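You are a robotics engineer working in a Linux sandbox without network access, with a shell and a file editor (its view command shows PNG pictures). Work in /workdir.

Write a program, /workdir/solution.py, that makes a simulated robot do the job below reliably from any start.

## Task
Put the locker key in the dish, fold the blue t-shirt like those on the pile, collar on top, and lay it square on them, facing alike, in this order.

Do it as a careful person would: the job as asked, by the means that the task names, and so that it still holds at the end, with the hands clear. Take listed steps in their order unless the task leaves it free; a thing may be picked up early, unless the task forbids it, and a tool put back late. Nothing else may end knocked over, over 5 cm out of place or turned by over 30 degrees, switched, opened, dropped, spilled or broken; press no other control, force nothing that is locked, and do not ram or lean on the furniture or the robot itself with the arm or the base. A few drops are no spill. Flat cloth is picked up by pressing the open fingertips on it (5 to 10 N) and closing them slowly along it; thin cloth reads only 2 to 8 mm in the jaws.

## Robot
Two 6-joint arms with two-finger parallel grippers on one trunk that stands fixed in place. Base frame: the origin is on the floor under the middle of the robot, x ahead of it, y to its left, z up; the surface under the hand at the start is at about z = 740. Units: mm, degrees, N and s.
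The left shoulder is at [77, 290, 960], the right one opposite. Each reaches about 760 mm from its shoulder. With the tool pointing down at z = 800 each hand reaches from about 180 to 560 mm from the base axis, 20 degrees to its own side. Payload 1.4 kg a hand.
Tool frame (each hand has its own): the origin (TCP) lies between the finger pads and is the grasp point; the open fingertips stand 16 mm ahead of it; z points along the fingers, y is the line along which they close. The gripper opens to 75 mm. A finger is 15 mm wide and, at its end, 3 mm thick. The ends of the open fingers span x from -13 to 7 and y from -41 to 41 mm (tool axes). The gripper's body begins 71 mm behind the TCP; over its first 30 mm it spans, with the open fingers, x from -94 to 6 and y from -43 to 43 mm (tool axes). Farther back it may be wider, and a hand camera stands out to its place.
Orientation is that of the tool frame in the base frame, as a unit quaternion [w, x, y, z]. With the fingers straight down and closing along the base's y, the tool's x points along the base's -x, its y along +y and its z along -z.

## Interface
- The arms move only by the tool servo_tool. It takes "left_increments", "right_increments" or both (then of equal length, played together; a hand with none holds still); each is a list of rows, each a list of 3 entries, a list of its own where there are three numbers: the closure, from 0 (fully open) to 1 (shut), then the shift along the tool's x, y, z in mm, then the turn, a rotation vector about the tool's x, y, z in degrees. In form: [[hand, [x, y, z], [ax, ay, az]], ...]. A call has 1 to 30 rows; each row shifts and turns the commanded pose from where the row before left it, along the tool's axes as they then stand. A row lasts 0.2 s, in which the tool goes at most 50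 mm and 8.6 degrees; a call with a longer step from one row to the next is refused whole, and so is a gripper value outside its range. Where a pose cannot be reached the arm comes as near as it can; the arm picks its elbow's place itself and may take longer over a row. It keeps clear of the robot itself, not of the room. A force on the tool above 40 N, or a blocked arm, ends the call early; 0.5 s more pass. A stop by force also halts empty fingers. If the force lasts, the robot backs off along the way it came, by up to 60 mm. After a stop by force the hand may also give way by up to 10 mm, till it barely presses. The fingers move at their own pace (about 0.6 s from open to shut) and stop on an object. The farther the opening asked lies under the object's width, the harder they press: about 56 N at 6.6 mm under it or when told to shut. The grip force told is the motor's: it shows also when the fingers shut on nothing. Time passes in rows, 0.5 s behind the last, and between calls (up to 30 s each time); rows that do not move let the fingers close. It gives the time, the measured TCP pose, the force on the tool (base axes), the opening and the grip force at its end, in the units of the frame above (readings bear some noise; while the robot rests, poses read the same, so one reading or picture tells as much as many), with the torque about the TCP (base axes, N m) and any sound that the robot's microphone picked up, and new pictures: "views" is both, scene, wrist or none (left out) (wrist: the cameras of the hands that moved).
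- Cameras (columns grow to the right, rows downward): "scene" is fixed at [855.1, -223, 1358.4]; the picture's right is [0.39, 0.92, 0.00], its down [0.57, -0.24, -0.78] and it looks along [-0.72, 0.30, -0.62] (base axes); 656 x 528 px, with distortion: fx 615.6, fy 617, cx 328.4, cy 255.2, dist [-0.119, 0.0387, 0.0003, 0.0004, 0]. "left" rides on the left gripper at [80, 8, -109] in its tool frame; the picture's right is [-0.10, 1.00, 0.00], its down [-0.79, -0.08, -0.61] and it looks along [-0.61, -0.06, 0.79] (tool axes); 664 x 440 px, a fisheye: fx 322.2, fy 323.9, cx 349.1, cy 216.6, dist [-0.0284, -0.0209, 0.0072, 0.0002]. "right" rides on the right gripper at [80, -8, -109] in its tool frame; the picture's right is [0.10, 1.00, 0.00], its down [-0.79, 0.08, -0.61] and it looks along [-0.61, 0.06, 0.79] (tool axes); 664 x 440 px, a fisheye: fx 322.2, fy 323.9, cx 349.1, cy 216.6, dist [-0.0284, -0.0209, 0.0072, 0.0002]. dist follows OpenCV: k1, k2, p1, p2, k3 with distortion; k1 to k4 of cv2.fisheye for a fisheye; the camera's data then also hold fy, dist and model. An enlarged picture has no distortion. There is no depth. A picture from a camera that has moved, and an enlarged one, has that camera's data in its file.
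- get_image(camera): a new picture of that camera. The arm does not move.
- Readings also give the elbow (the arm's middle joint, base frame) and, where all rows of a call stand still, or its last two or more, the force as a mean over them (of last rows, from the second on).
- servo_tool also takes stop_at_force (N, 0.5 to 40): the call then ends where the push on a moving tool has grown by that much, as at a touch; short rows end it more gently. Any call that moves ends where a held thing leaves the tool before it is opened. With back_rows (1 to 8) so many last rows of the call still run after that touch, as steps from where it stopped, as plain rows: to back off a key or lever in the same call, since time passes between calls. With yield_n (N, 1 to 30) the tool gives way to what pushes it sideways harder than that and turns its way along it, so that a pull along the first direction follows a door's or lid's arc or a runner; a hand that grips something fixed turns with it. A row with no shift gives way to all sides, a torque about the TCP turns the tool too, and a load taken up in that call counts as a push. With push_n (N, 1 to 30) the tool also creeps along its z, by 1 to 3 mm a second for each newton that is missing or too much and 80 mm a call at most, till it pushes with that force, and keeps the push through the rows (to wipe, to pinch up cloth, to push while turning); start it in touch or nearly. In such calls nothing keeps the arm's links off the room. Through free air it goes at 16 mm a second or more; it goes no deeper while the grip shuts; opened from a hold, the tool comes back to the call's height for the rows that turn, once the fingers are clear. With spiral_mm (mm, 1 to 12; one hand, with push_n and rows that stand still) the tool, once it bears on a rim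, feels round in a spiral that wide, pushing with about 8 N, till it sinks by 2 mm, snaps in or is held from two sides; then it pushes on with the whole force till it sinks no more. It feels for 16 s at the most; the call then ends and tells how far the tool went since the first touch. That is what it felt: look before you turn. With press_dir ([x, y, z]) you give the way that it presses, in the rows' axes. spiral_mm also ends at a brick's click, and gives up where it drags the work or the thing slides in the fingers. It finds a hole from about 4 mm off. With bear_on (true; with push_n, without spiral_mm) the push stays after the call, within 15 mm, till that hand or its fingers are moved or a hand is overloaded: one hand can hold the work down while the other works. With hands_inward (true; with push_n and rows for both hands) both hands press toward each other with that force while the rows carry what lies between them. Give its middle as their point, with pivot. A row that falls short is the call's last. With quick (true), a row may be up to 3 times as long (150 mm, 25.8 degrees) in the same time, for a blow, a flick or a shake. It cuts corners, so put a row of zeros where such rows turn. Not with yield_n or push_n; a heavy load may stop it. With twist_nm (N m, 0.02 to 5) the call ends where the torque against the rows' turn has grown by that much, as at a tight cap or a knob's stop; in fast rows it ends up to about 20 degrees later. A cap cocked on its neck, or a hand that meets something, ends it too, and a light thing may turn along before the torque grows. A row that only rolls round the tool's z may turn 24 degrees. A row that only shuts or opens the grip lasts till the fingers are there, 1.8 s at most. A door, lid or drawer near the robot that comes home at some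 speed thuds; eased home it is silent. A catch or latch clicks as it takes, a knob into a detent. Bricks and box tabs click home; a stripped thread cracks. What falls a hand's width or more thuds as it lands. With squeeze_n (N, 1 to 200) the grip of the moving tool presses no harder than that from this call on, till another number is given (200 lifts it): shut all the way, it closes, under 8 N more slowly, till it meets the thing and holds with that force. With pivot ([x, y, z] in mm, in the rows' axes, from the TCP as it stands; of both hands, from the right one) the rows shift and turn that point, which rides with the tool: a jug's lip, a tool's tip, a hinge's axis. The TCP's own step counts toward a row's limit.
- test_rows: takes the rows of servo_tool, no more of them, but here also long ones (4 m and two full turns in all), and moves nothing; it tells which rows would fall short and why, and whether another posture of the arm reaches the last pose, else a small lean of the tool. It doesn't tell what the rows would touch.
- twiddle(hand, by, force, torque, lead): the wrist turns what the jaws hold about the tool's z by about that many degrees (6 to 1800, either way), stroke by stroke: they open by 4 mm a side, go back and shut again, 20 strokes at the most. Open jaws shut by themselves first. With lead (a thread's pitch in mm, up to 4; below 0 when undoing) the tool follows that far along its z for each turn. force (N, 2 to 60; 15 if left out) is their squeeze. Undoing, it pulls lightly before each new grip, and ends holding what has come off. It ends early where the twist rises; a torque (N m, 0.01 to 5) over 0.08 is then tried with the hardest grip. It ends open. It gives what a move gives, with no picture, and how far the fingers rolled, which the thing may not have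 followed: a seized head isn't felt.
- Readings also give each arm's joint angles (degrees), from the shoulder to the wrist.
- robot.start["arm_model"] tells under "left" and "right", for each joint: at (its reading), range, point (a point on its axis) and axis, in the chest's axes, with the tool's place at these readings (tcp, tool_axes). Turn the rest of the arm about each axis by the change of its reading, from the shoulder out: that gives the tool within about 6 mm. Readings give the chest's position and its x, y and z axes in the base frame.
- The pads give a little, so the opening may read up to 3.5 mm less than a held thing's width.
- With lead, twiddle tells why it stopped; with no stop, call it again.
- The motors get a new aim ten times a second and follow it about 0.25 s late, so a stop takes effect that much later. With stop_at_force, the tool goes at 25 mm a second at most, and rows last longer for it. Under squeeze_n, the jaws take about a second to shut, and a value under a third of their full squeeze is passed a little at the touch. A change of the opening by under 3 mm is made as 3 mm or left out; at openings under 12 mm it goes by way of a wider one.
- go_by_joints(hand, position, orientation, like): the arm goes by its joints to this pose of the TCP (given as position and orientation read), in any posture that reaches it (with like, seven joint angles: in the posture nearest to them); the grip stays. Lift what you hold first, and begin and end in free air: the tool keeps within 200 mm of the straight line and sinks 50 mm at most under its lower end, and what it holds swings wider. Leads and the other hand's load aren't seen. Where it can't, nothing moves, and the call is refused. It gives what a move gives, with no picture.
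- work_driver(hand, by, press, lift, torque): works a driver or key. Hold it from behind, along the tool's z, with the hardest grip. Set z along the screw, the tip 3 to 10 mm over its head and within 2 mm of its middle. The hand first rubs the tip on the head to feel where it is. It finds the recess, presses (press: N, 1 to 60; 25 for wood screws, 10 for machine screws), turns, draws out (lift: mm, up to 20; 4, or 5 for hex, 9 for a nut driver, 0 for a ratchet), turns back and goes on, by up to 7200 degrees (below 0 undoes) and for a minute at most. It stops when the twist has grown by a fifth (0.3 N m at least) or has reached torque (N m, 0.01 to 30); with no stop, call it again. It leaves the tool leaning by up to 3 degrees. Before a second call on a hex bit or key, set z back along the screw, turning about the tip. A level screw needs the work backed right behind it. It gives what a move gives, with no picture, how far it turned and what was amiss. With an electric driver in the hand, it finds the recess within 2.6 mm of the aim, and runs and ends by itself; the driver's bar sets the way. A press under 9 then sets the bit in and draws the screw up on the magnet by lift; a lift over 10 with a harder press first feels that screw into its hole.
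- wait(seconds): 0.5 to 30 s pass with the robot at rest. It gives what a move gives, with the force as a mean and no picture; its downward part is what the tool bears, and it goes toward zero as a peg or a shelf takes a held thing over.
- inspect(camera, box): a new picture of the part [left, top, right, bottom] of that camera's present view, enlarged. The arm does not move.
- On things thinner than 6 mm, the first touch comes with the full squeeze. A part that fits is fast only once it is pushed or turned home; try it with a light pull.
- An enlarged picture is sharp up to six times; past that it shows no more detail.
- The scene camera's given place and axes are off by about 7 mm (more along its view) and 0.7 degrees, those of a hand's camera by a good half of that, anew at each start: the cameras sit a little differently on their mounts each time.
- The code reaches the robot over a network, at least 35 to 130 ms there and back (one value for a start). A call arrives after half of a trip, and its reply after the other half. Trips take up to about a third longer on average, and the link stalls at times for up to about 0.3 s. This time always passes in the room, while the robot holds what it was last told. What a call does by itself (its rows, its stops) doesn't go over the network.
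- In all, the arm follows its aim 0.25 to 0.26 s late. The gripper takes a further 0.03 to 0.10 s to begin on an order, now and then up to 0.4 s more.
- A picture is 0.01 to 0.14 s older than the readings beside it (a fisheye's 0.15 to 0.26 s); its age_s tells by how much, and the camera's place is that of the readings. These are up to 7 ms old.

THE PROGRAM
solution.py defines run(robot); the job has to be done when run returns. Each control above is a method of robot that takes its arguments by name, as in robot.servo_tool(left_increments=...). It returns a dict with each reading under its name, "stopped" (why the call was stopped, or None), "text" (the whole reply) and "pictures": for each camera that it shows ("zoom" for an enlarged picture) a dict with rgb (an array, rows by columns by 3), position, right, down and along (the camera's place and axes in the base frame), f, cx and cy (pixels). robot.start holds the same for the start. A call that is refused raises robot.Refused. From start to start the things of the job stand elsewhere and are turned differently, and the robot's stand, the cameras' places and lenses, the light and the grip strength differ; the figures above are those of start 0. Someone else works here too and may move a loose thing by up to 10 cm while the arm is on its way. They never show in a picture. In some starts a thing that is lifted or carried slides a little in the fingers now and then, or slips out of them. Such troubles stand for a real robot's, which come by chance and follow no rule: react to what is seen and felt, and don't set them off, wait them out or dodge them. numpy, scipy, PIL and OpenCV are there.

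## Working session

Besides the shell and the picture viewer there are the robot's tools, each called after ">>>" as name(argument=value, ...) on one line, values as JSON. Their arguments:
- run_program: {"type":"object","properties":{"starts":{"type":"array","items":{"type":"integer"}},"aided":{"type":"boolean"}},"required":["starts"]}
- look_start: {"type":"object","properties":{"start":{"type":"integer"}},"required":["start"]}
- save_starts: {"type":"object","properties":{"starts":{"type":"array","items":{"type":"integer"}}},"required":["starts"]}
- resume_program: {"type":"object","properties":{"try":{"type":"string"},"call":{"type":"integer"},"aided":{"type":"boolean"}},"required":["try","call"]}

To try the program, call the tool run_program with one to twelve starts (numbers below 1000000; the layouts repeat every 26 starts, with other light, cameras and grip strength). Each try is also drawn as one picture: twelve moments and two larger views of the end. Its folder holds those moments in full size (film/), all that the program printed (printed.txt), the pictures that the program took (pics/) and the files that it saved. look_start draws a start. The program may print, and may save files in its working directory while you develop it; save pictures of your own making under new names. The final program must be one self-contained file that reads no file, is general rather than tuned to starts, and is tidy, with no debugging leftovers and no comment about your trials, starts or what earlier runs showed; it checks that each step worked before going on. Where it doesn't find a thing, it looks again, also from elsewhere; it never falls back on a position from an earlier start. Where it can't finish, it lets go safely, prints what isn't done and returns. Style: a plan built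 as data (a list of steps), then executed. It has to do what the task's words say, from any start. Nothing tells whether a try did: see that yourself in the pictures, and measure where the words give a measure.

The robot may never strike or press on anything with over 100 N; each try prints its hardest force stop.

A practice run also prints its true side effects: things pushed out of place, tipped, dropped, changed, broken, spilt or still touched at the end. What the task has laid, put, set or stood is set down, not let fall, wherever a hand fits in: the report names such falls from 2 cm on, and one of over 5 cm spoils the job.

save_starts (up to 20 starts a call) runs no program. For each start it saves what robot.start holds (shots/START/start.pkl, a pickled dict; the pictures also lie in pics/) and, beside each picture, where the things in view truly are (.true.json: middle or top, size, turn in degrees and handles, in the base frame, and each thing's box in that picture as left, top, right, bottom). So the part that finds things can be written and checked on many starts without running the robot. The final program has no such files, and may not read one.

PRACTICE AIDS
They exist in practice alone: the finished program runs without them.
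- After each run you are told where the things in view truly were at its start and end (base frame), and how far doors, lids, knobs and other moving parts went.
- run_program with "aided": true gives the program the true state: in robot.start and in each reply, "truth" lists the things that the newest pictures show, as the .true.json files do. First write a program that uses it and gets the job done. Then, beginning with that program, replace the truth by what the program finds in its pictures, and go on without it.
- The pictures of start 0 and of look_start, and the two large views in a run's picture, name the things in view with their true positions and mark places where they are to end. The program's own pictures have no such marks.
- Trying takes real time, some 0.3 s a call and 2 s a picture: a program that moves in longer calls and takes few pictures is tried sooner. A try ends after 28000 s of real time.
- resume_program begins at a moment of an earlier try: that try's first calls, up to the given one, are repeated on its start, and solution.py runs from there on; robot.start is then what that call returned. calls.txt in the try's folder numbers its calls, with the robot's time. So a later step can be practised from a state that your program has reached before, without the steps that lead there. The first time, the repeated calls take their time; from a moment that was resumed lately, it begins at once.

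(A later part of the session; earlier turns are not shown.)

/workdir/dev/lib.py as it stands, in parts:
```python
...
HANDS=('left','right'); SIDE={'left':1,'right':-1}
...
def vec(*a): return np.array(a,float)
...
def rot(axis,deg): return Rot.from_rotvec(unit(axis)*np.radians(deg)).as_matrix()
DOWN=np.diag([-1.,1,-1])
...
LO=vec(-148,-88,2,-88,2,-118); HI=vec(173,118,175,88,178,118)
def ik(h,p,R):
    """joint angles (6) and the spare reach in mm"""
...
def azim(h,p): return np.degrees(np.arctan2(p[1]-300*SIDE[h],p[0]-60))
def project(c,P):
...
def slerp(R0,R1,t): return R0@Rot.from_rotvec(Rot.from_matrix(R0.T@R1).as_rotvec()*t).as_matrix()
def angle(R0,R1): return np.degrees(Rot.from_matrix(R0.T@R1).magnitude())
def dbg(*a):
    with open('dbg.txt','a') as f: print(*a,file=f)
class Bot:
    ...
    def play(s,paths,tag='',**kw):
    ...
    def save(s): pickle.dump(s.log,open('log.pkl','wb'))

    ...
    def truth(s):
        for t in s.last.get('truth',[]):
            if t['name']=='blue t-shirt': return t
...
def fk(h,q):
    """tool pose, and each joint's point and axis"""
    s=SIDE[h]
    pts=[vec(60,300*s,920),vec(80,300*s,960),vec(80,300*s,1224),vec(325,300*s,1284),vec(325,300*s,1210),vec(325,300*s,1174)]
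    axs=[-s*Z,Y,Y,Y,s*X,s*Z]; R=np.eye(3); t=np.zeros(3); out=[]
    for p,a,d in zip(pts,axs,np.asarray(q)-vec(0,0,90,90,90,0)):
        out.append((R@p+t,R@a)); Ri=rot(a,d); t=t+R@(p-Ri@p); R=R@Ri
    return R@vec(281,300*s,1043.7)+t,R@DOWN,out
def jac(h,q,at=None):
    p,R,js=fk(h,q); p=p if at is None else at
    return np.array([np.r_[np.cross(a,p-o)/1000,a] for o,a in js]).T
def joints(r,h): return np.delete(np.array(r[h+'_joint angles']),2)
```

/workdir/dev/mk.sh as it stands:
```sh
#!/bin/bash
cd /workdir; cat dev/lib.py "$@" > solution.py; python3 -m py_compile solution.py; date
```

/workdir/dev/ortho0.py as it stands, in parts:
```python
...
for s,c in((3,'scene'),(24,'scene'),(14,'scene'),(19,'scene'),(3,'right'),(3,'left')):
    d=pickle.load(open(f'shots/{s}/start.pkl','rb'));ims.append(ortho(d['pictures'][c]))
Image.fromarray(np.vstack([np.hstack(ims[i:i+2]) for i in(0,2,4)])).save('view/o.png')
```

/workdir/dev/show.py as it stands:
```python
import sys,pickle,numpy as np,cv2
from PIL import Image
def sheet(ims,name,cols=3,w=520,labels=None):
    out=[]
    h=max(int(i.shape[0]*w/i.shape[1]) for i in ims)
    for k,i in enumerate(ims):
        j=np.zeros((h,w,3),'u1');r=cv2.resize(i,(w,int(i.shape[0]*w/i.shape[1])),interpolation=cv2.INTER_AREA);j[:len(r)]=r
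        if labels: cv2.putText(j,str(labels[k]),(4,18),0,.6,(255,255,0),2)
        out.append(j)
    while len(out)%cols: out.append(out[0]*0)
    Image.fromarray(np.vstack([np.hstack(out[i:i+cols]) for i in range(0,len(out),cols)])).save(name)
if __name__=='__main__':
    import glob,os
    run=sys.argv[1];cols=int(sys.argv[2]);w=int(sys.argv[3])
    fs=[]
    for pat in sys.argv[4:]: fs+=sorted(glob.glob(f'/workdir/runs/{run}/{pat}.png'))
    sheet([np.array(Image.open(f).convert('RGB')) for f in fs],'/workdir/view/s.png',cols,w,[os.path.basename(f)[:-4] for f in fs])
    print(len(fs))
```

View /workdir/view/s.png

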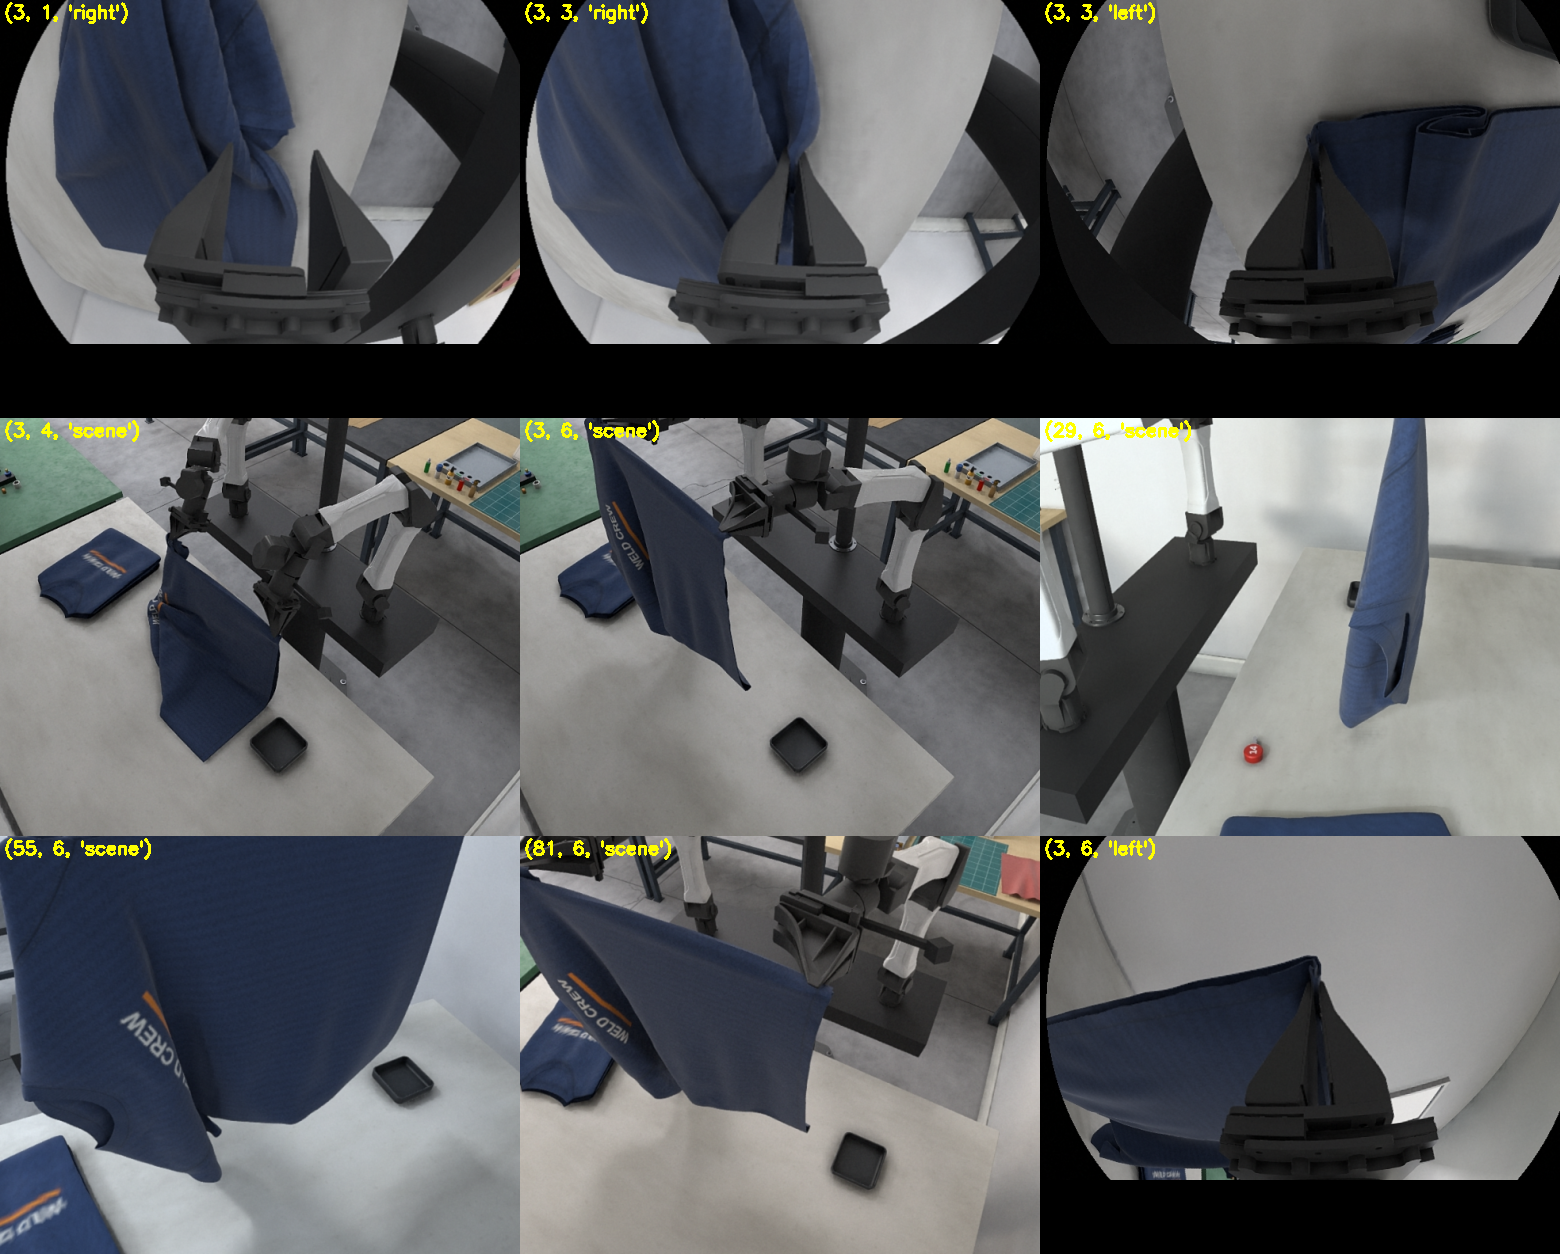

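```bash
cd /workdir; cat runs/008_start3/calls.txt; cat > dev/t.py <<'E'
exec(open('dev/lib.py').read())
np.set_printoptions(precision=2)
for s in(81,3,29,55):
    log=pickle.load(open(f'runs/008_start{s}/log.pkl','rb'))
    for i in(3,6):
      r=log[i]
      for h in HANDS:
        q=joints(r,h); qc,_=ik(h,*r['cmd'][h]);tau=jac(h,q).T@np.r_[r[h+'_contact_force'],r[h+'_torque']]
        print(s,i,h[0],q-qc,tau, jac(h,q)[2] if i==3 else jac(h,q)[1])
E
python3 dev/t.py
```

```text
1 3.3 s servo_tool
2 5.4 s servo_tool
3 13.2 s servo_tool
4 16.3 s servo_tool
5 19.4 s servo_tool
6 20.5 s servo_tool
81 3 l [ 0.15 -1.31 -0.73 -0.26  1.1  -0.05] [ 0.05 -1.4  -0.45  0.29  0.21  0.08] [-0.   -0.23 -0.14  0.01  0.04 -0.  ]
81 3 r [-0.06 -1.16 -1.11  0.77  1.2   0.04] [-0.38 -1.64 -0.76  0.1   0.2  -0.03] [ 0.   -0.4  -0.2   0.03  0.03 -0.  ]
81 6 l [ 2.01  0.66  0.34  1.22 -3.7  -0.25] [ 2.65  0.4  -0.33 -0.22 -1.01 -0.08] [-0.47 -0.1  -0.04 -0.01  0.17  0.  ]
81 6 r [ 1.97  2.19 -1.24  2.35 -3.91 -0.32] [ 3.39  1.92  0.36 -0.03 -1.4  -0.07] [ 0.47  0.11  0.04  0.01 -0.17 -0.  ]
3 3 l [-0.05 -1.82 -1.05 -0.23  2.3   0.15] [-0.12 -2.34 -1.2   0.07  0.51 -0.01] [-0.   -0.24 -0.14  0.    0.05 -0.  ]
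3 3 r [-0.06 -2.03 -0.42  0.45  1.1   0.24] [-0.14 -1.98 -0.55  0.5   0.19  0.07] [ 0.   -0.4  -0.2   0.03  0.03 -0.  ]
3 6 l [ 1.61  1.06 -0.36  1.62 -4.   -0.05] [ 2.52  0.85 -0.81 -0.55 -1.17 -0.13] [-0.47 -0.1  -0.03 -0.01  0.17  0.  ]
3 6 r [ 2.07  1.79 -0.44  2.05 -3.91 -0.32] [ 2.94  0.7  -1.12 -0.79 -1.33 -0.2 ] [ 0.47  0.11  0.04  0.01 -0.17 -0.  ]
29 3 l [-0.05 -2.89 -1.2  -0.21  3.2   0.05] [ 0.1  -2.92 -1.28  0.22  0.48  0.03] [-0.   -0.24 -0.14 -0.    0.05 -0.  ]
29 3 r [-0.06 -2.67 -0.65  0.81  1.3   0.34] [-0.13 -2.16 -0.1   1.01  0.2   0.14] [ 0.   -0.41 -0.2   0.02  0.03 -0.  ]
29 6 l [ 1.81  1.16 -0.06  1.32 -4.   -0.35] [ 2.69  0.47 -0.9  -0.6  -1.14 -0.2 ] [-0.47 -0.1  -0.03 -0.01  0.17  0.  ]
29 6 r [ 1.87  1.69 -0.04  1.95 -4.21 -0.22] [ 2.44  1.54  1.    0.44 -0.95  0.03] [ 0.47  0.11  0.04  0.01 -0.17 -0.  ]
55 3 l [-0.05 -3.69 -1.81  1.    4.2  -0.15] [ 0.14 -4.87 -2.43  0.22  0.85 -0.01] [-0.   -0.24 -0.14 -0.    0.05 -0.  ]
55 3 r [ 0.04 -3.12 -1.04  1.56  2.2   0.24] [-0.14 -3.57 -1.01  0.83  0.36  0.08] [ 0.   -0.41 -0.2   0.02  0.03 -0.  ]
55 6 l [ 1.71  1.16 -0.06  1.42 -4.2  -0.05] [ 2.8   0.83 -0.63 -0.51 -1.17 -0.13] [-0.47 -0.1  -0.03 -0.01  0.17  0.  ]
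55 6 r [ 2.07  1.79 -0.04  2.25 -3.81 -0.32] [ 2.72  1.01  0.04 -0.06 -1.09 -0.11] [ 0.47  0.11  0.04  0.01 -0.17 -0.  ]
```

```bash
cd /workdir; cat >> dev/lib.py <<'E'
def ikv(h,p,R):
    s=SIDE[h]; z=R[...,2]; x=R[...,0]; w=p-166.3*z-44*x-vec(60,300*s,960)
    az=np.arctan2(w[...,1],w[...,0]); e=np.stack([np.cos(az),np.sin(az),0*az],-1); n=np.cross(Z,e)
    dot=lambda a,b:(a*b).sum(-1)
    zn=dot(z,n); u=z-zn[...,None]*n; u/=np.linalg.norm(u,axis=-1,keepdims=True)+1e-9
    w=w-74*u; r,hh=dot(w,e)-20,w[...,2]; d=np.hypot(r,hh); L1,L2=264.,252.24
    dd=np.clip(d,30,L1+L2-1e-6)
    a=np.arctan2(hh,r)+np.arccos((L1*L1+dd*dd-L2*L2)/(2*L1*dd))
    b=a-np.arccos(np.clip((dd*dd-L1*L1-L2*L2)/(2*L1*L2),-1,1))
    q2=90-np.degrees(a); fore=np.degrees(b)-13.76
    q4=(fore-np.degrees(np.arctan2(u[...,2],dot(u,e)))+180)%360-180
    x0=np.cross(n,u); y0=np.cross(z,x0)
    q=np.stack([-s*np.degrees(az),q2,90-fore-q2,q4,90+s*np.degrees(np.arcsin(np.clip(zn,-1,1))),-s*np.degrees(np.arctan2(dot(x,y0),dot(x,x0)))],-1)
    return np.minimum(np.minimum(q-LO,HI-q).min(-1),(L1+L2-d)/2)
TILTS=np.arange(-20,136,2.5); GP=12.
def leaned(h,pt,roll,tilt):
    a=np.radians(azim(h,pt)); t=np.radians(np.asarray(tilt,float))
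    R=Rot.from_rotvec(t[...,None]*vec(np.sin(a),-np.cos(a),0)).as_matrix()@rot(Z,roll)@DOWN
    return pt-GP*R[...,2],R
def best_tilt(h,pt,roll,want=0,m=5):
    mg=ikv(h,*leaned(h,pt,roll,TILTS))
    ok=mg>=min(m,mg.max()-.3)
    return TILTS[ok][np.argmin(abs(TILTS[ok]-want))]
K=vec(78,78,78,35,13,13)
def pressed(h,p,R,F):
    q,_=ik(h,p,R); dq=np.degrees(jac(h,q,p+16*R[:,2])[:3].T@np.asarray(F,float)/K)
    return fk(h,q-dq)[:2]
class Bot2(Bot):
    """waypoints: (point, roll[, grip[, wanted tilt]])"""
    def init(s):
        s.at={h:(s.cmd[h][0]+GP*s.cmd[h][1][:,2],0.,0.) for h in HANDS}; return s
    def rows(s,goals,step=40):
        pts={h:[] for h in goals}; cur={h:(*s.at[h][:2],s.g[h],s.at[h][2]) for h in goals}
        for i in range(len(next(iter(goals.values())))):
            tg={}
            for h,v in goals.items():
                w=v[i]; pt=np.array(w[0],float); tg[h]=(pt,w[1],w[2] if len(w)>2 and w[2] is not None else cur[h][2],best_tilt(h,pt,w[1],w[3] if len(w)>3 else 0))
            st=step[i] if isinstance(step,list) else step
            m=int(np.ceil(max(max(np.linalg.norm(tg[h][0]-cur[h][0])/st,angle(leaned(h,*tg[h][:2],tg[h][3])[1],leaned(h,*cur[h][:2],cur[h][3])[1])/7.5,1) for h in goals)))
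            for h in goals:
                for j in range(1,m+1):
                    t=j/m; pt,ro,g,ti=[a*(1-t)+b*t for a,b in zip(cur[h],tg[h])]
                    if ikv(h,*leaned(h,pt,ro,ti))<3: ti=best_tilt(h,pt,ro,ti,3.5)
                    pts[h].append((*leaned(h,pt,ro,ti),g))
            cur=tg
        for h in goals: s.at[h]=(cur[h][0],cur[h][1],cur[h][3])
        return pts
    def split(s,paths):
        return s.path(paths,step=49.5,turn=8.5)
    def mv(s,left=None,right=None,step=40,tag='',**kw):
        goals={h:(v if isinstance(v,list) else [v]) for h,v in(('left',left),('right',right)) if v is not None}
        return s.play(s.split(s.rows(goals,step)),tag,**kw)
    def pinch(s,spots,F=6,nclose=5,**kw):
        """spots: hand -> (point on the support, roll)"""
        paths={}
        for h,(pt,roll) in spots.items():
            pt=np.array(pt,float)+4*Z; t=best_tilt(h,pt,roll); p,R=leaned(h,pt,roll,t); g=s.g[h]
            pp,Rp=pressed(h,p,R,F*Z); p0=s.cmd[h][0]
            path=[(p0+(p+12*Z-p0)*k/3,R,g) for k in(1,2,3)]+[(p+(pp-p)*k/2,slerp(R,Rp,k/2),g) for k in(0,1,2)]+[(pp+.2*Z,Rp,g)]
            path+=[(pp+.2*Z*(k%2==0),Rp,g+(1-g)*k/nclose) for k in range(1,nclose+1)]+[(pp+.2*Z*(k%2==0),Rp,1) for k in range(nclose+1,nclose+2)]
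            paths[h]=path; s.at[h]=(pt,roll,t)
        return s.play(s.split(paths),'pinch',**kw)
E
cat > dev/e4.py <<'E'
import os
def run(robot):
    b=Bot2(robot).init(); n=int(os.getcwd().split('start')[-1]); v=n//26
    L=vec(300,255,740); Rr=vec([345,355,360][v//4],[5,5,0][v//4],740)
    b.mv((L+70*Z,-90,.35),(Rr+70*Z,90,[.35,.2,.1][v//4]))
    b.pinch({'left':(L,-90),'right':(Rr,90)})
    dbg(b.truth())
    b.mv([(L+60*Z,-90),(vec(380,260,1000),-90,1,30),(vec(500,240,1380),-90,1,100)],[(Rr+vec(-20,-40,60),90),(vec(380,-200,1000),90,1,30),(vec(450,-245,1380),90,1,100)],step=45,views='scene')
    dbg(b.truth())
    Le=vec(380,280,765); Re=vec(235,-185,765); d=vec(.95,-.31,0)
    k=v%4
    if k==0: W=[(360,385),(0,0)]
    if k==1: W=[(360,280),(200,120),(0,0)]
    if k==2: W=[(200,600),(360,450),(150,150),(0,0)]
    if k==3: W=[(200,600),(360,400),(60,250),(0,0)]
    off=[vec(0,0,0)]*4
    if k==2: off=[vec(0,-150,0),vec(-60,-60,0),vec(0,0,0),vec(0,0,0)]
    b.mv([(Le+d*a+z*Z+o,-90) for (a,z),o in zip(W,off)],[(Re+d*a+z*Z+o,90) for (a,z),o in zip(W,off)],step=40)
    b.mv([(Le+.5*Z,-90,0),(Le+vec(0,0,150),-90),(vec(380,200,1010),0,0,5)],[(Re+.5*Z,90,0),(Re+vec(0,0,150),90),(vec(380,-200,1010),0,0,5)],step=45,views='both')
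    dbg(b.truth())
    b.save()
E
dev/mk.sh dev/e4.py
```

```text
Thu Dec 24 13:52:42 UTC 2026
```

>>> run_program(starts=[3,29,55,81,107,133,159,185,211,237,263,289], aided=true)

```text
start 3: the program ran to its end; ended at 23 s after 5 calls; force stops 0; side effects: none; picture: runs/009_start3/film.png
truly, at the start (base frame, mm): locker key middle [339.0, -194.0, 748.0], turned 101.0 degrees; dish top [479.0, 390.0, 744.0], turned -88.0 degrees; blue t-shirt middle [467.0, 16.0, 755.0], its own corners (two of the hem, then the upper outer ends) [[648.0, 304.0, 742.0], [287.0, 276.0, 742.0], [372.0, 12.0, 741.0], [561.0, 31.0, 741.0]], the middle of its top edge [453.0, -71.0, 772.0], 39% lying open; dish middle [479.0, 390.0, 752.0], turned -88.0 degrees
truly, at the end (base frame, mm): dish top [479.0, 390.0, 744.0], turned -88.0 degrees; blue t-shirt middle [483.0, -71.0, 752.0], its own corners (two of the hem, then the upper outer ends) [[645.0, 230.0, 742.0], [360.0, 292.0, 742.0], [288.0, -109.0, 741.0], [475.0, -140.0, 741.0]], the middle of its top edge [518.0, -292.0, 745.0], 56% lying open; dish middle [479.0, 390.0, 752.0], turned -88.0 degrees; folded blue t-shirt middle [542.0, -453.0, 769.0], turned -78.0 degrees; folded blue t-shirt middle [558.0, -452.0, 749.0], turned -80.0 degrees

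start 29: the program ran to its end; ended at 22 s after 5 calls; force stops 0; side effects: none; picture: runs/009_start29/film.png
truly, at the start (base frame, mm): locker key middle [339.0, -194.0, 748.0], turned 101.0 degrees; dish top [479.0, 390.0, 744.0], turned -88.0 degrees; blue t-shirt middle [467.0, 16.0, 755.0], its own corners (two of the hem, then the upper outer ends) [[648.0, 304.0, 742.0], [287.0, 276.0, 742.0], [372.0, 12.0, 741.0], [561.0, 31.0, 741.0]], the middle of its top edge [453.0, -71.0, 772.0], 39% lying open; dish middle [479.0, 390.0, 752.0], turned -88.0 degrees; folded blue t-shirt middle [542.0, -453.0, 769.0], turned -78.0 degrees; folded blue t-shirt middle [558.0, -452.0, 749.0], turned -80.0 degrees
truly, at the end (base frame, mm): dish top [479.0, 390.0, 744.0], turned -88.0 degrees; blue t-shirt middle [463.0, -73.0, 753.0], its own corners (two of the hem, then the upper outer ends) [[566.0, 243.0, 742.0], [338.0, 270.0, 742.0], [284.0, -115.0, 741.0], [464.0, -138.0, 741.0]], the middle of its top edge [519.0, -285.0, 766.0], 51% lying open; dish middle [479.0, 390.0, 752.0], turned -88.0 degrees; folded blue t-shirt middle [542.0, -453.0, 769.0], turned -78.0 degrees; folded blue t-shirt middle [558.0, -452.0, 749.0], turned -80.0 degrees

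start 55: the program ran to its end; ended at 23 s after 5 calls; force stops 0; side effects: none; picture: runs/009_start55/film.png
truly, at the start (base frame, mm): locker key middle [339.0, -194.0, 748.0], turned 101.0 degrees; dish top [479.0, 390.0, 744.0], turned -88.0 degrees; blue t-shirt middle [467.0, 16.0, 755.0], its own corners (two of the hem, then the upper outer ends) [[648.0, 304.0, 742.0], [287.0, 276.0, 742.0], [372.0, 12.0, 741.0], [561.0, 31.0, 741.0]], the middle of its top edge [453.0, -71.0, 772.0], 39% lying open; dish middle [479.0, 390.0, 752.0], turned -88.0 degrees
truly, at the end (base frame, mm): dish top [479.0, 390.0, 744.0], turned -88.0 degrees; blue t-shirt middle [457.0, -115.0, 756.0], its own corners (two of the hem, then the upper outer ends) [[659.0, 130.0, 742.0], [346.0, 267.0, 743.0], [286.0, -122.0, 741.0], [482.0, -273.0, 741.0]], the middle of its top edge [520.0, -334.0, 812.0], 55% lying open; dish middle [479.0, 390.0, 752.0], turned -88.0 degrees; folded blue t-shirt middle [542.0, -453.0, 769.0], turned -78.0 degrees; folded blue t-shirt middle [558.0, -452.0, 749.0], turned -80.0 degrees

start 81: the program ran to its end; ended at 23 s after 5 calls; force stops 0; side effects: none; picture: runs/009_start81/film.png
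truly, at the start (base frame, mm): locker key middle [339.0, -194.0, 748.0], turned 101.0 degrees; dish top [479.0, 390.0, 744.0], turned -88.0 degrees; blue t-shirt middle [467.0, 16.0, 755.0], its own corners (two of the hem, then the upper outer ends) [[648.0, 304.0, 742.0], [287.0, 276.0, 742.0], [372.0, 12.0, 741.0], [561.0, 31.0, 741.0]], the middle of its top edge [453.0, -71.0, 772.0], 39% lying open; dish middle [479.0, 390.0, 752.0], turned -88.0 degrees
truly, at the end (base frame, mm): dish top [479.0, 390.0, 744.0], turned -88.0 degrees; blue t-shirt middle [439.0, -62.0, 749.0], its own corners (two of the hem, then the upper outer ends) [[646.0, 226.0, 742.0], [329.0, 275.0, 755.0], [240.0, -180.0, 674.0], [483.0, -143.0, 741.0]], the middle of its top edge [475.0, -284.0, 742.0], 55% lying open; dish middle [479.0, 390.0, 752.0], turned -88.0 degrees; folded blue t-shirt middle [542.0, -453.0, 769.0], turned -78.0 degrees; folded blue t-shirt middle [558.0, -452.0, 749.0], turned -80.0 degrees

start 107: the program ran to its end; ended at 31 s after 5 calls; force stops 0; side effects: none; picture: runs/009_start107/film.png
truly, at the start (base frame, mm): locker key middle [339.0, -194.0, 748.0], turned 101.0 degrees; dish top [479.0, 390.0, 744.0], turned -88.0 degrees; blue t-shirt middle [467.0, 16.0, 755.0], its own corners (two of the hem, then the upper outer ends) [[648.0, 304.0, 742.0], [287.0, 276.0, 742.0], [372.0, 12.0, 741.0], [561.0, 31.0, 741.0]], the middle of its top edge [453.0, -71.0, 772.0], 39% lying open
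truly, at the end (base frame, mm): dish top [479.0, 390.0, 744.0], turned -88.0 degrees; blue t-shirt middle [480.0, -74.0, 752.0], its own corners (two of the hem, then the upper outer ends) [[679.0, 220.0, 742.0], [353.0, 287.0, 742.0], [273.0, -131.0, 741.0], [459.0, -143.0, 741.0]], the middle of its top edge [521.0, -321.0, 787.0], 56% lying open; dish middle [479.0, 390.0, 752.0], turned -88.0 degrees; folded blue t-shirt middle [542.0, -453.0, 769.0], turned -78.0 degrees; folded blue t-shirt middle [558.0, -452.0, 749.0], turned -80.0 degrees

start 133: the program ran to its end; ended at 27 s after 5 calls; force stops 0; side effects: none; picture: runs/009_start133/film.png
truly, at the start (base frame, mm): locker key middle [339.0, -194.0, 748.0], turned 101.0 degrees; dish top [479.0, 390.0, 744.0], turned -88.0 degrees; blue t-shirt middle [467.0, 16.0, 755.0], its own corners (two of the hem, then the upper outer ends) [[648.0, 304.0, 742.0], [287.0, 276.0, 742.0], [372.0, 12.0, 741.0], [561.0, 31.0, 741.0]], the middle of its top edge [453.0, -71.0, 772.0], 39% lying open; dish middle [479.0, 390.0, 752.0], turned -88.0 degrees
truly, at the end (base frame, mm): dish top [479.0, 390.0, 744.0], turned -88.0 degrees; blue t-shirt middle [454.0, -73.0, 753.0], its own corners (two of the hem, then the upper outer ends) [[507.0, 239.0, 742.0], [326.0, 261.0, 743.0], [246.0, -95.0, 742.0], [462.0, -143.0, 744.0]], the middle of its top edge [477.0, -254.0, 750.0], 48% lying open; dish middle [479.0, 390.0, 752.0], turned -88.0 degrees; folded blue t-shirt middle [542.0, -453.0, 769.0], turned -78.0 degrees; folded blue t-shirt middle [558.0, -452.0, 749.0], turned -80.0 degrees

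start 159: the program ran to its end; ended at 22 s after 5 calls; force stops 0; side effects: none; picture: runs/009_start159/film.png
truly, at the start (base frame, mm): locker key middle [339.0, -194.0, 748.0], turned 101.0 degrees; dish top [479.0, 390.0, 744.0], turned -88.0 degrees; blue t-shirt middle [467.0, 16.0, 755.0], its own corners (two of the hem, then the upper outer ends) [[648.0, 304.0, 742.0], [287.0, 276.0, 742.0], [372.0, 12.0, 741.0], [561.0, 31.0, 741.0]], the middle of its top edge [453.0, -71.0, 772.0], 39% lying open; dish middle [479.0, 390.0, 752.0], turned -88.0 degrees
truly, at the end (base frame, mm): dish top [479.0, 390.0, 744.0], turned -88.0 degrees; blue t-shirt middle [456.0, -118.0, 758.0], its own corners (two of the hem, then the upper outer ends) [[649.0, 72.0, 745.0], [348.0, 275.0, 744.0], [302.0, -128.0, 741.0], [512.0, -300.0, 741.0]], the middle of its top edge [468.0, -257.0, 757.0], 54% lying open; dish middle [479.0, 390.0, 752.0], turned -88.0 degrees; folded blue t-shirt middle [542.0, -453.0, 769.0], turned -78.0 degrees; folded blue t-shirt middle [558.0, -452.0, 749.0], turned -80.0 degrees

start 185: the program ran to its end; ended at 23 s after 5 calls; force stops 0; side effects: none; picture: runs/009_start185/film.png
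truly, at the start (base frame, mm): locker key middle [339.0, -194.0, 748.0], turned 101.0 degrees; dish top [479.0, 390.0, 744.0], turned -88.0 degrees; blue t-shirt middle [467.0, 16.0, 755.0], its own corners (two of the hem, then the upper outer ends) [[648.0, 304.0, 742.0], [287.0, 276.0, 742.0], [372.0, 12.0, 741.0], [561.0, 31.0, 741.0]], the middle of its top edge [453.0, -71.0, 772.0], 39% lying open; dish middle [479.0, 390.0, 752.0], turned -88.0 degrees
truly, at the end (base frame, mm): dish top [479.0, 390.0, 744.0], turned -88.0 degrees; blue t-shirt middle [429.0, -91.0, 756.0], its own corners (two of the hem, then the upper outer ends) [[644.0, 70.0, 755.0], [364.0, 255.0, 746.0], [252.0, -58.0, 765.0], [534.0, -125.0, 741.0]], the middle of its top edge [479.0, -211.0, 742.0], 50% lying open; dish middle [479.0, 390.0, 752.0], turned -88.0 degrees; folded blue t-shirt middle [542.0, -453.0, 769.0], turned -78.0 degrees; folded blue t-shirt middle [558.0, -452.0, 749.0], turned -80.0 degrees

start 211: the program ran to its end; ended at 27 s after 5 calls; force stops 0; side effects: none; picture: runs/009_start211/film.png
truly, at the start (base frame, mm): locker key middle [339.0, -194.0, 748.0], turned 101.0 degrees; dish top [479.0, 390.0, 744.0], turned -88.0 degrees; blue t-shirt middle [467.0, 16.0, 755.0], its own corners (two of the hem, then the upper outer ends) [[648.0, 304.0, 742.0], [287.0, 276.0, 742.0], [372.0, 12.0, 741.0], [561.0, 31.0, 741.0]], the middle of its top edge [453.0, -71.0, 772.0], 39% lying open; dish middle [479.0, 390.0, 752.0], turned -88.0 degrees
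truly, at the end (base frame, mm): dish top [479.0, 390.0, 744.0], turned -88.0 degrees; blue t-shirt middle [477.0, -77.0, 752.0], its own corners (two of the hem, then the upper outer ends) [[667.0, 227.0, 742.0], [353.0, 284.0, 743.0], [290.0, -145.0, 741.0], [488.0, -129.0, 741.0]], the middle of its top edge [493.0, -294.0, 762.0], 55% lying open; dish middle [479.0, 390.0, 752.0], turned -88.0 degrees; folded blue t-shirt middle [542.0, -453.0, 769.0], turned -78.0 degrees; folded blue t-shirt middle [558.0, -452.0, 749.0], turned -80.0 degrees

start 237: the program ran to its end; ended at 27 s after 5 calls; force stops 0; side effects: none; picture: runs/009_start237/film.png
truly, at the start (base frame, mm): locker key middle [339.0, -194.0, 748.0], turned 101.0 degrees; dish top [479.0, 390.0, 744.0], turned -88.0 degrees; blue t-shirt middle [467.0, 16.0, 755.0], its own corners (two of the hem, then the upper outer ends) [[648.0, 304.0, 742.0], [287.0, 276.0, 742.0], [372.0, 12.0, 741.0], [561.0, 31.0, 741.0]], the middle of its top edge [453.0, -71.0, 772.0], 39% lying open; dish middle [479.0, 390.0, 752.0], turned -88.0 degrees
truly, at the end (base frame, mm): dish top [479.0, 390.0, 744.0], turned -88.0 degrees; blue t-shirt middle [450.0, -117.0, 757.0], its own corners (two of the hem, then the upper outer ends) [[554.0, 71.0, 742.0], [368.0, 131.0, 768.0], [297.0, -54.0, 741.0], [494.0, -123.0, 741.0]], the middle of its top edge [540.0, -246.0, 770.0], 41% lying open; dish middle [479.0, 390.0, 752.0], turned -88.0 degrees; folded blue t-shirt middle [542.0, -453.0, 769.0], turned -78.0 degrees; folded blue t-shirt middle [558.0, -452.0, 749.0], turned -80.0 degrees

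start 263: the program ran to its end; ended at 28 s after 5 calls; force stops 0; side effects: none; picture: runs/009_start263/film.png
truly, at the start (base frame, mm): locker key middle [339.0, -194.0, 748.0], turned 101.0 degrees; dish top [479.0, 390.0, 744.0], turned -88.0 degrees; blue t-shirt middle [467.0, 16.0, 755.0], its own corners (two of the hem, then the upper outer ends) [[648.0, 304.0, 742.0], [287.0, 276.0, 742.0], [372.0, 12.0, 741.0], [561.0, 31.0, 741.0]], the middle of its top edge [453.0, -71.0, 772.0], 39% lying open; dish middle [479.0, 390.0, 752.0], turned -88.0 degrees
truly, at the end (base frame, mm): dish top [479.0, 390.0, 744.0], turned -88.0 degrees; blue t-shirt middle [441.0, -136.0, 759.0], its own corners (two of the hem, then the upper outer ends) [[656.0, 6.0, 742.0], [388.0, 259.0, 750.0], [280.0, -49.0, 741.0], [488.0, -320.0, 772.0]], the middle of its top edge [489.0, -282.0, 755.0], 46% lying open; dish middle [479.0, 390.0, 752.0], turned -88.0 degrees; folded blue t-shirt middle [542.0, -453.0, 769.0], turned -78.0 degrees; folded blue t-shirt middle [558.0, -452.0, 749.0], turned -80.0 degrees

start 289: the program ran to its end; ended at 23 s after 5 calls; force stops 0; side effects: none; picture: runs/009_start289/film.png
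truly, at the start (base frame, mm): locker key middle [339.0, -194.0, 748.0], turned 101.0 degrees; dish top [479.0, 390.0, 744.0], turned -88.0 degrees; blue t-shirt middle [467.0, 16.0, 755.0], its own corners (two of the hem, then the upper outer ends) [[648.0, 304.0, 742.0], [287.0, 276.0, 742.0], [372.0, 12.0, 741.0], [561.0, 31.0, 741.0]], the middle of its top edge [453.0, -71.0, 772.0], 39% lying open; folded blue t-shirt middle [542.0, -453.0, 769.0], turned -78.0 degrees; folded blue t-shirt middle [558.0, -452.0, 749.0], turned -80.0 degrees; dish middle [479.0, 390.0, 752.0], turned -88.0 degrees
truly, at the end (base frame, mm): dish top [479.0, 390.0, 744.0], turned -88.0 degrees; blue t-shirt middle [411.0, -122.0, 758.0], its own corners (two of the hem, then the upper outer ends) [[629.0, 96.0, 745.0], [263.0, 141.0, 742.0], [241.0, -97.0, 751.0], [515.0, -149.0, 741.0]], the middle of its top edge [492.0, -221.0, 746.0], 44% lying open; dish middle [479.0, 390.0, 752.0], turned -88.0 degrees; folded blue t-shirt middle [542.0, -453.0, 769.0], turned -78.0 degrees; folded blue t-shirt middle [558.0, -452.0, 749.0], turned -80.0 degrees
```

```bash
cd /workdir; for d in runs/009_*; do echo $d $(stat -c '%y' $d/solution.py $d/dbg.txt | cut -c12-19); done; cat runs/009_start3/dbg.txt
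```

```text
runs/009_start107 13:52:59 13:57:49
runs/009_start133 13:53:29 13:57:47
runs/009_start159 13:52:59 13:56:30
runs/009_start185 13:53:30 13:57:02
runs/009_start211 13:53:30 13:57:50
runs/009_start237 13:53:25 13:57:45
runs/009_start263 13:53:27 13:58:07
runs/009_start289 13:53:24 13:57:22
runs/009_start29 13:52:58 13:56:16
runs/009_start3 13:52:59 13:56:17
runs/009_start55 13:52:59 13:56:28
runs/009_start81 13:52:58 13:56:40
#1 t=3.5  (1.9s) | l [301.2 256.3 821.3] e[ 1.2  1.3 -0.7] 0.6 F[ 1.6  0.3 -0.7] g48.0 | r [345.6   3.2 825.8] e[ 0.6 -1.8  3.8] 0.8 F[-3.8 -3.7  0.4] g48.0  
#2 t=7.6 pinch (34.1s) | l [306.8 254.8 757.4] e[14.7  0.3  6.8] 3.1 F[-0.4  0.5  7. ] g3.9 | r [350.3   6.  762. ] e[13.5  7.6 20.9] 3.6 F[-0.5 -2.   7.5] g4.8  
{'name': 'blue t-shirt', 'centre': [463.0, 17.0, 754.0], 'corners': [[648.0, 304.0, 742.0], [307.0, 277.0, 743.0], [450.0, -214.0, 773.0], [492.0, -209.0, 783.0]], 'top_z': 803.0, 'own_corners': [[648.0, 304.0, 742.0], [306.0, 275.0, 743.0], [359.0, 13.0, 740.0], [561.0, 31.0, 741.0]], 'lies_open': 0.38, 'neck': [450.0, -70.0, 774.0]}
#3 t=11.9  (60.4s) | l [ 489.4  229.6 1366.1] e[  1.1 -12.  -11.8] 3.3 F[-3.8 -1.8 -6.8] g3.9 | r [ 443.6 -235.3 1358.5] e[  5.3  11.4 -19.4] 4.5 F[-3.1  2.4 -6.6] g4.5  
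{'name': 'blue t-shirt', 'centre': [484.0, -81.0, 1111.0], 'corners': [[517.0, 264.0, 916.0], [416.0, -295.0, 1090.0], [481.0, -309.0, 979.0], [536.0, 261.0, 953.0]], 'top_z': 1384.0, 'own_corners': [[530.0, 264.0, 912.0], [509.0, 239.0, 1361.0], [445.0, -176.0, 1340.0], [490.0, -142.0, 750.0]], 'lies_open': 0.12, 'neck': [460.0, -315.0, 1039.0]}
#4 t=17.2  (67.9s) | l [383.8 270.5 779.2] e[ 3.8 -9.5  2.2] 2.0 F[ 0.7 -2.   1.3] g3.0 | r [ 248.4 -175.7  780.6] e[13.4  9.3  3.6] 3.6 F[1.1 1.6 2.4] g4.2  
#5 t=22.5  (32.9s) | l [ 378.9  201.8 1019.9] e[ 0.4  1.3 -2. ] 0.4 F[-0.9  1.  -0.3] g75.0 | r [ 377.  -199.2 1021.8] e[-1.5  1.3 -0.1] 0.9 F[-6.2 -1.4 -4.4] g75.0  
{'name': 'blue t-shirt', 'centre': [483.0, -71.0, 752.0], 'corners': [[360.0, 292.0, 742.0], [214.0, -156.0, 748.0], [568.0, -301.0, 769.0], [737.0, 201.0, 743.0]], 'top_z': 808.0, 'own_corners': [[645.0, 230.0, 742.0], [360.0, 292.0, 742.0], [288.0, -109.0, 741.0], [475.0, -140.0, 741.0]], 'lies_open': 0.56, 'neck': [518.0, -292.0, 745.0]}
```

```bash
cd /workdir; cat > dev/v.py <<'E'
import sys,glob,pickle,re; sys.path.insert(0,'/workdir/dev')
from show import *
exec(open('/workdir/dev/lib.py').read())
def ortho(c,z=742,res=2.5,box=(150,950,-750,550),grid=True):
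    xs=np.arange(box[1],box[0],-res);ys=np.arange(box[3],box[2],-res)
    XX,YY=np.meshgrid(xs,ys,indexing='ij')
    u,v,ok=project(c,np.dstack([XX,YY,np.full_like(XX,z)]))
    u[~ok]=-9
    im=cv2.remap(c['rgb'],u.astype('f4'),v.astype('f4'),cv2.INTER_LINEAR)
    im=(255*(im/255.)**0.65).astype('u1')
    if grid:
        for x in range(200,box[1],100):
            for y in range(-900,1000,100):
                cv2.circle(im,(int((box[3]-y)/res),int((box[1]-x)/res)),2 if y==0 or x==500 else 1,(255,255,0),-1)
    return im
def runs(tag): return sorted(glob.glob(f'/workdir/runs/{tag}*'),key=lambda d:(d.split('/')[-1][:3],int(re.findall(r'\d+',d)[-1])))
def gam(im): return (255*(im/255.)**0.65).astype('u1')
if __name__=='__main__':
    # v.py tag cols width idx:cam[:o] ...
    ims=[];lab=[]
    for tag in sys.argv[1].split(','):
      for d in runs(tag):
        try: log=pickle.load(open(d+'/log.pkl','rb'))
        except Exception as e: print(d,e); continue
        for spec in sys.argv[4:]:
            s=spec.split(':')
            try: c=log[int(s[0])]['pictures'][s[1]]
            except Exception: print('missing',d,spec); continue
            ims.append(ortho(c) if len(s)>2 else gam(c['rgb'])); lab.append(d.split('/')[-1].replace('start','')+' '+spec)
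    sheet(ims,'/workdir/view/s.png',int(sys.argv[2]),int(sys.argv[3]),lab)
E
python3 dev/v.py 009 4 420 5:right
```

```text
(no output)
```

View /workdir/view/s.png

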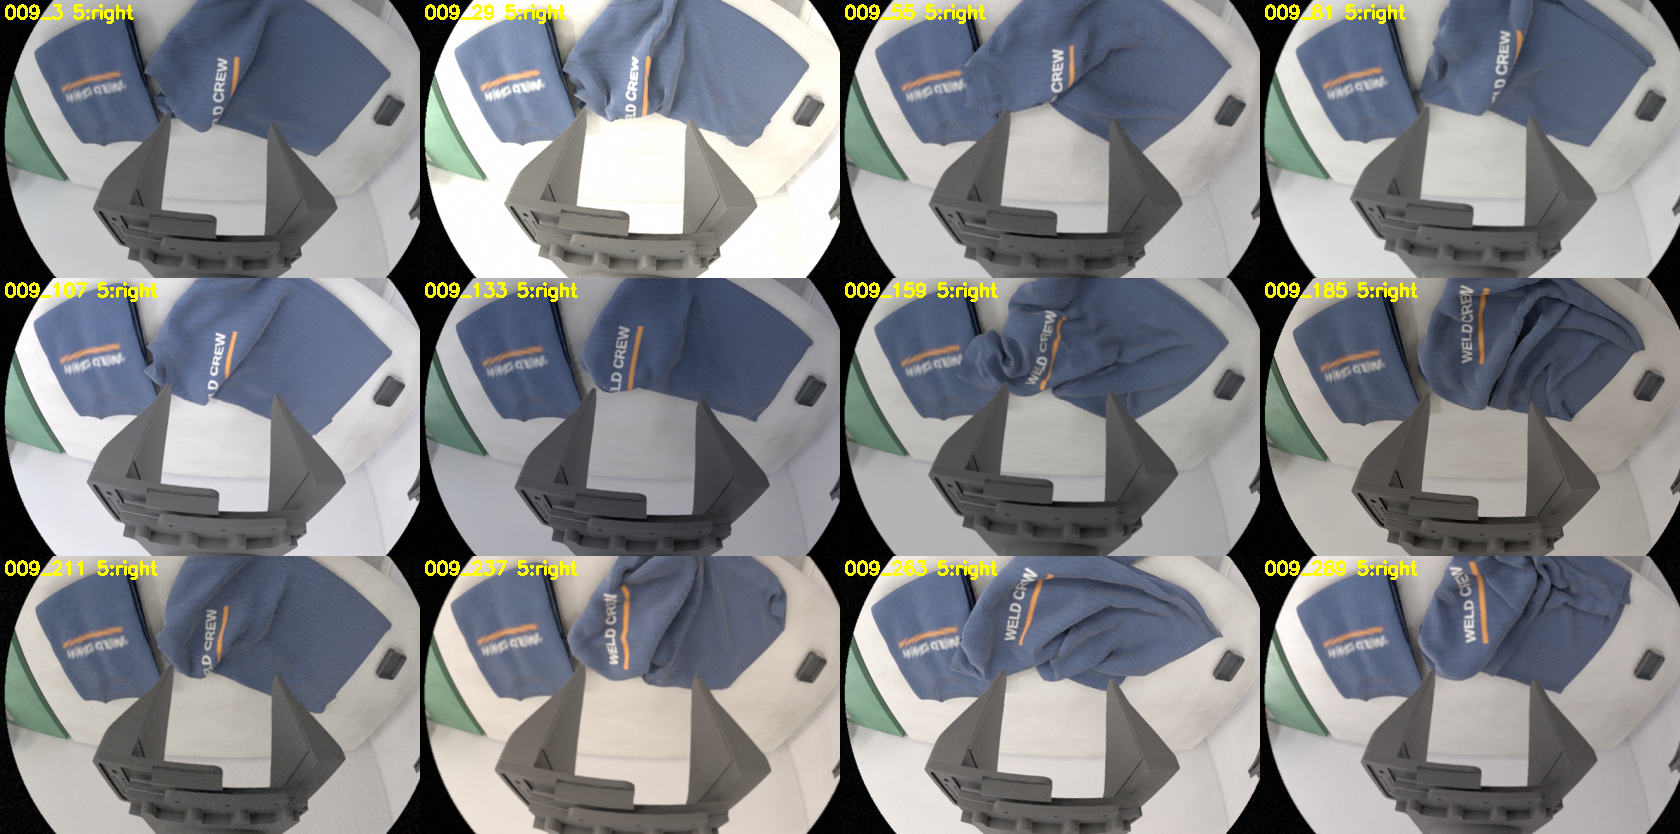

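```bash
cd /workdir; for s in 3 29 55 81 107 133 159 185 211 237 263 289; do echo $s $(grep '^#[234]' runs/009_start$s/dbg.txt | sed -E 's/\| ([lr]) \[[^]]*\] e\[([^]]*)\] [0-9.]+ F\[[^]]*\] /\1/g' | cut -c1-200); done; python3 dev/v.py 009_start3,009_start107,009_start55 3 560 5:scene:o 5:right:o 5:left:o
```

```text
3 #2 t=7.6 pinch (34.1s) lg3.9 rg4.8 #3 t=11.9 (60.4s) lg3.9 rg4.5 #4 t=17.2 (67.9s) lg3.0 rg4.2
29 #2 t=7.5 pinch (29.3s) lg4.0 rg5.0 #3 t=11.6 (66.8s) lg3.2 rg4.8 #4 t=17.0 (64.9s) lg3.0 rg4.2
55 #2 t=8.2 pinch (37.3s) lg2.8 rg5.0 #3 t=12.4 (63.1s) lg2.5 rg4.8 #4 t=18.5 (77.2s) lg2.2 rg4.2
81 #2 t=7.5 pinch (33.7s) lg3.1 rg5.3 #3 t=11.6 (70.2s) lg3.1 rg4.7 #4 t=17.8 (76.5s) lg3.1 rg4.3
107 #2 t=17.3 pinch (142.7s) lg4.1 rg6.7 #3 t=21.5 (74.2s) lg3.1 rg4.1 #4 t=26.7 (51.4s) lg3.1 rg3.6
133 #2 t=12.6 pinch (111.9s) lg3.4 rg6.7 #3 t=16.8 (63.7s) lg3.1 rg3.7 #4 t=22.2 (54.5s) lg3.1 rg3.4
159 #2 t=7.5 pinch (41.7s) lg3.4 rg5.0 #3 t=11.9 (69.4s) lg2.9 rg4.6 #4 t=17.8 (72.0s) lg2.9 rg3.6
185 #2 t=7.5 pinch (45.9s) lg3.8 rg6.1 #3 t=11.8 (69.8s) lg3.2 rg4.8 #4 t=17.9 (70.3s) lg2.9 rg4.2
211 #2 t=12.4 pinch (125.8s) lg5.7 rg8.9 #3 t=16.6 (65.1s) lg3.0 rg6.5 #4 t=21.9 (49.9s) lg3.0 rg3.0
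237 #2 t=12.5 pinch (118.9s) lg4.0 rg8.4 #3 t=16.7 (67.7s) lg3.7 rg6.8 #4 t=22.1 (52.3s) lg3.1 rg6.5
263 #2 t=12.8 pinch (139.6s) lg3.0 rg8.6 #3 t=17.0 (62.4s) lg2.6 rg7.3 #4 t=23.1 (57.6s) lg2.6 rg6.3
289 #2 t=8.2 pinch (61.5s) lg3.6 rg8.4 #3 t=12.5 (85.0s) lg3.6 rg6.7 #4 t=18.7 (66.4s) lg3.4 rg6.0
```

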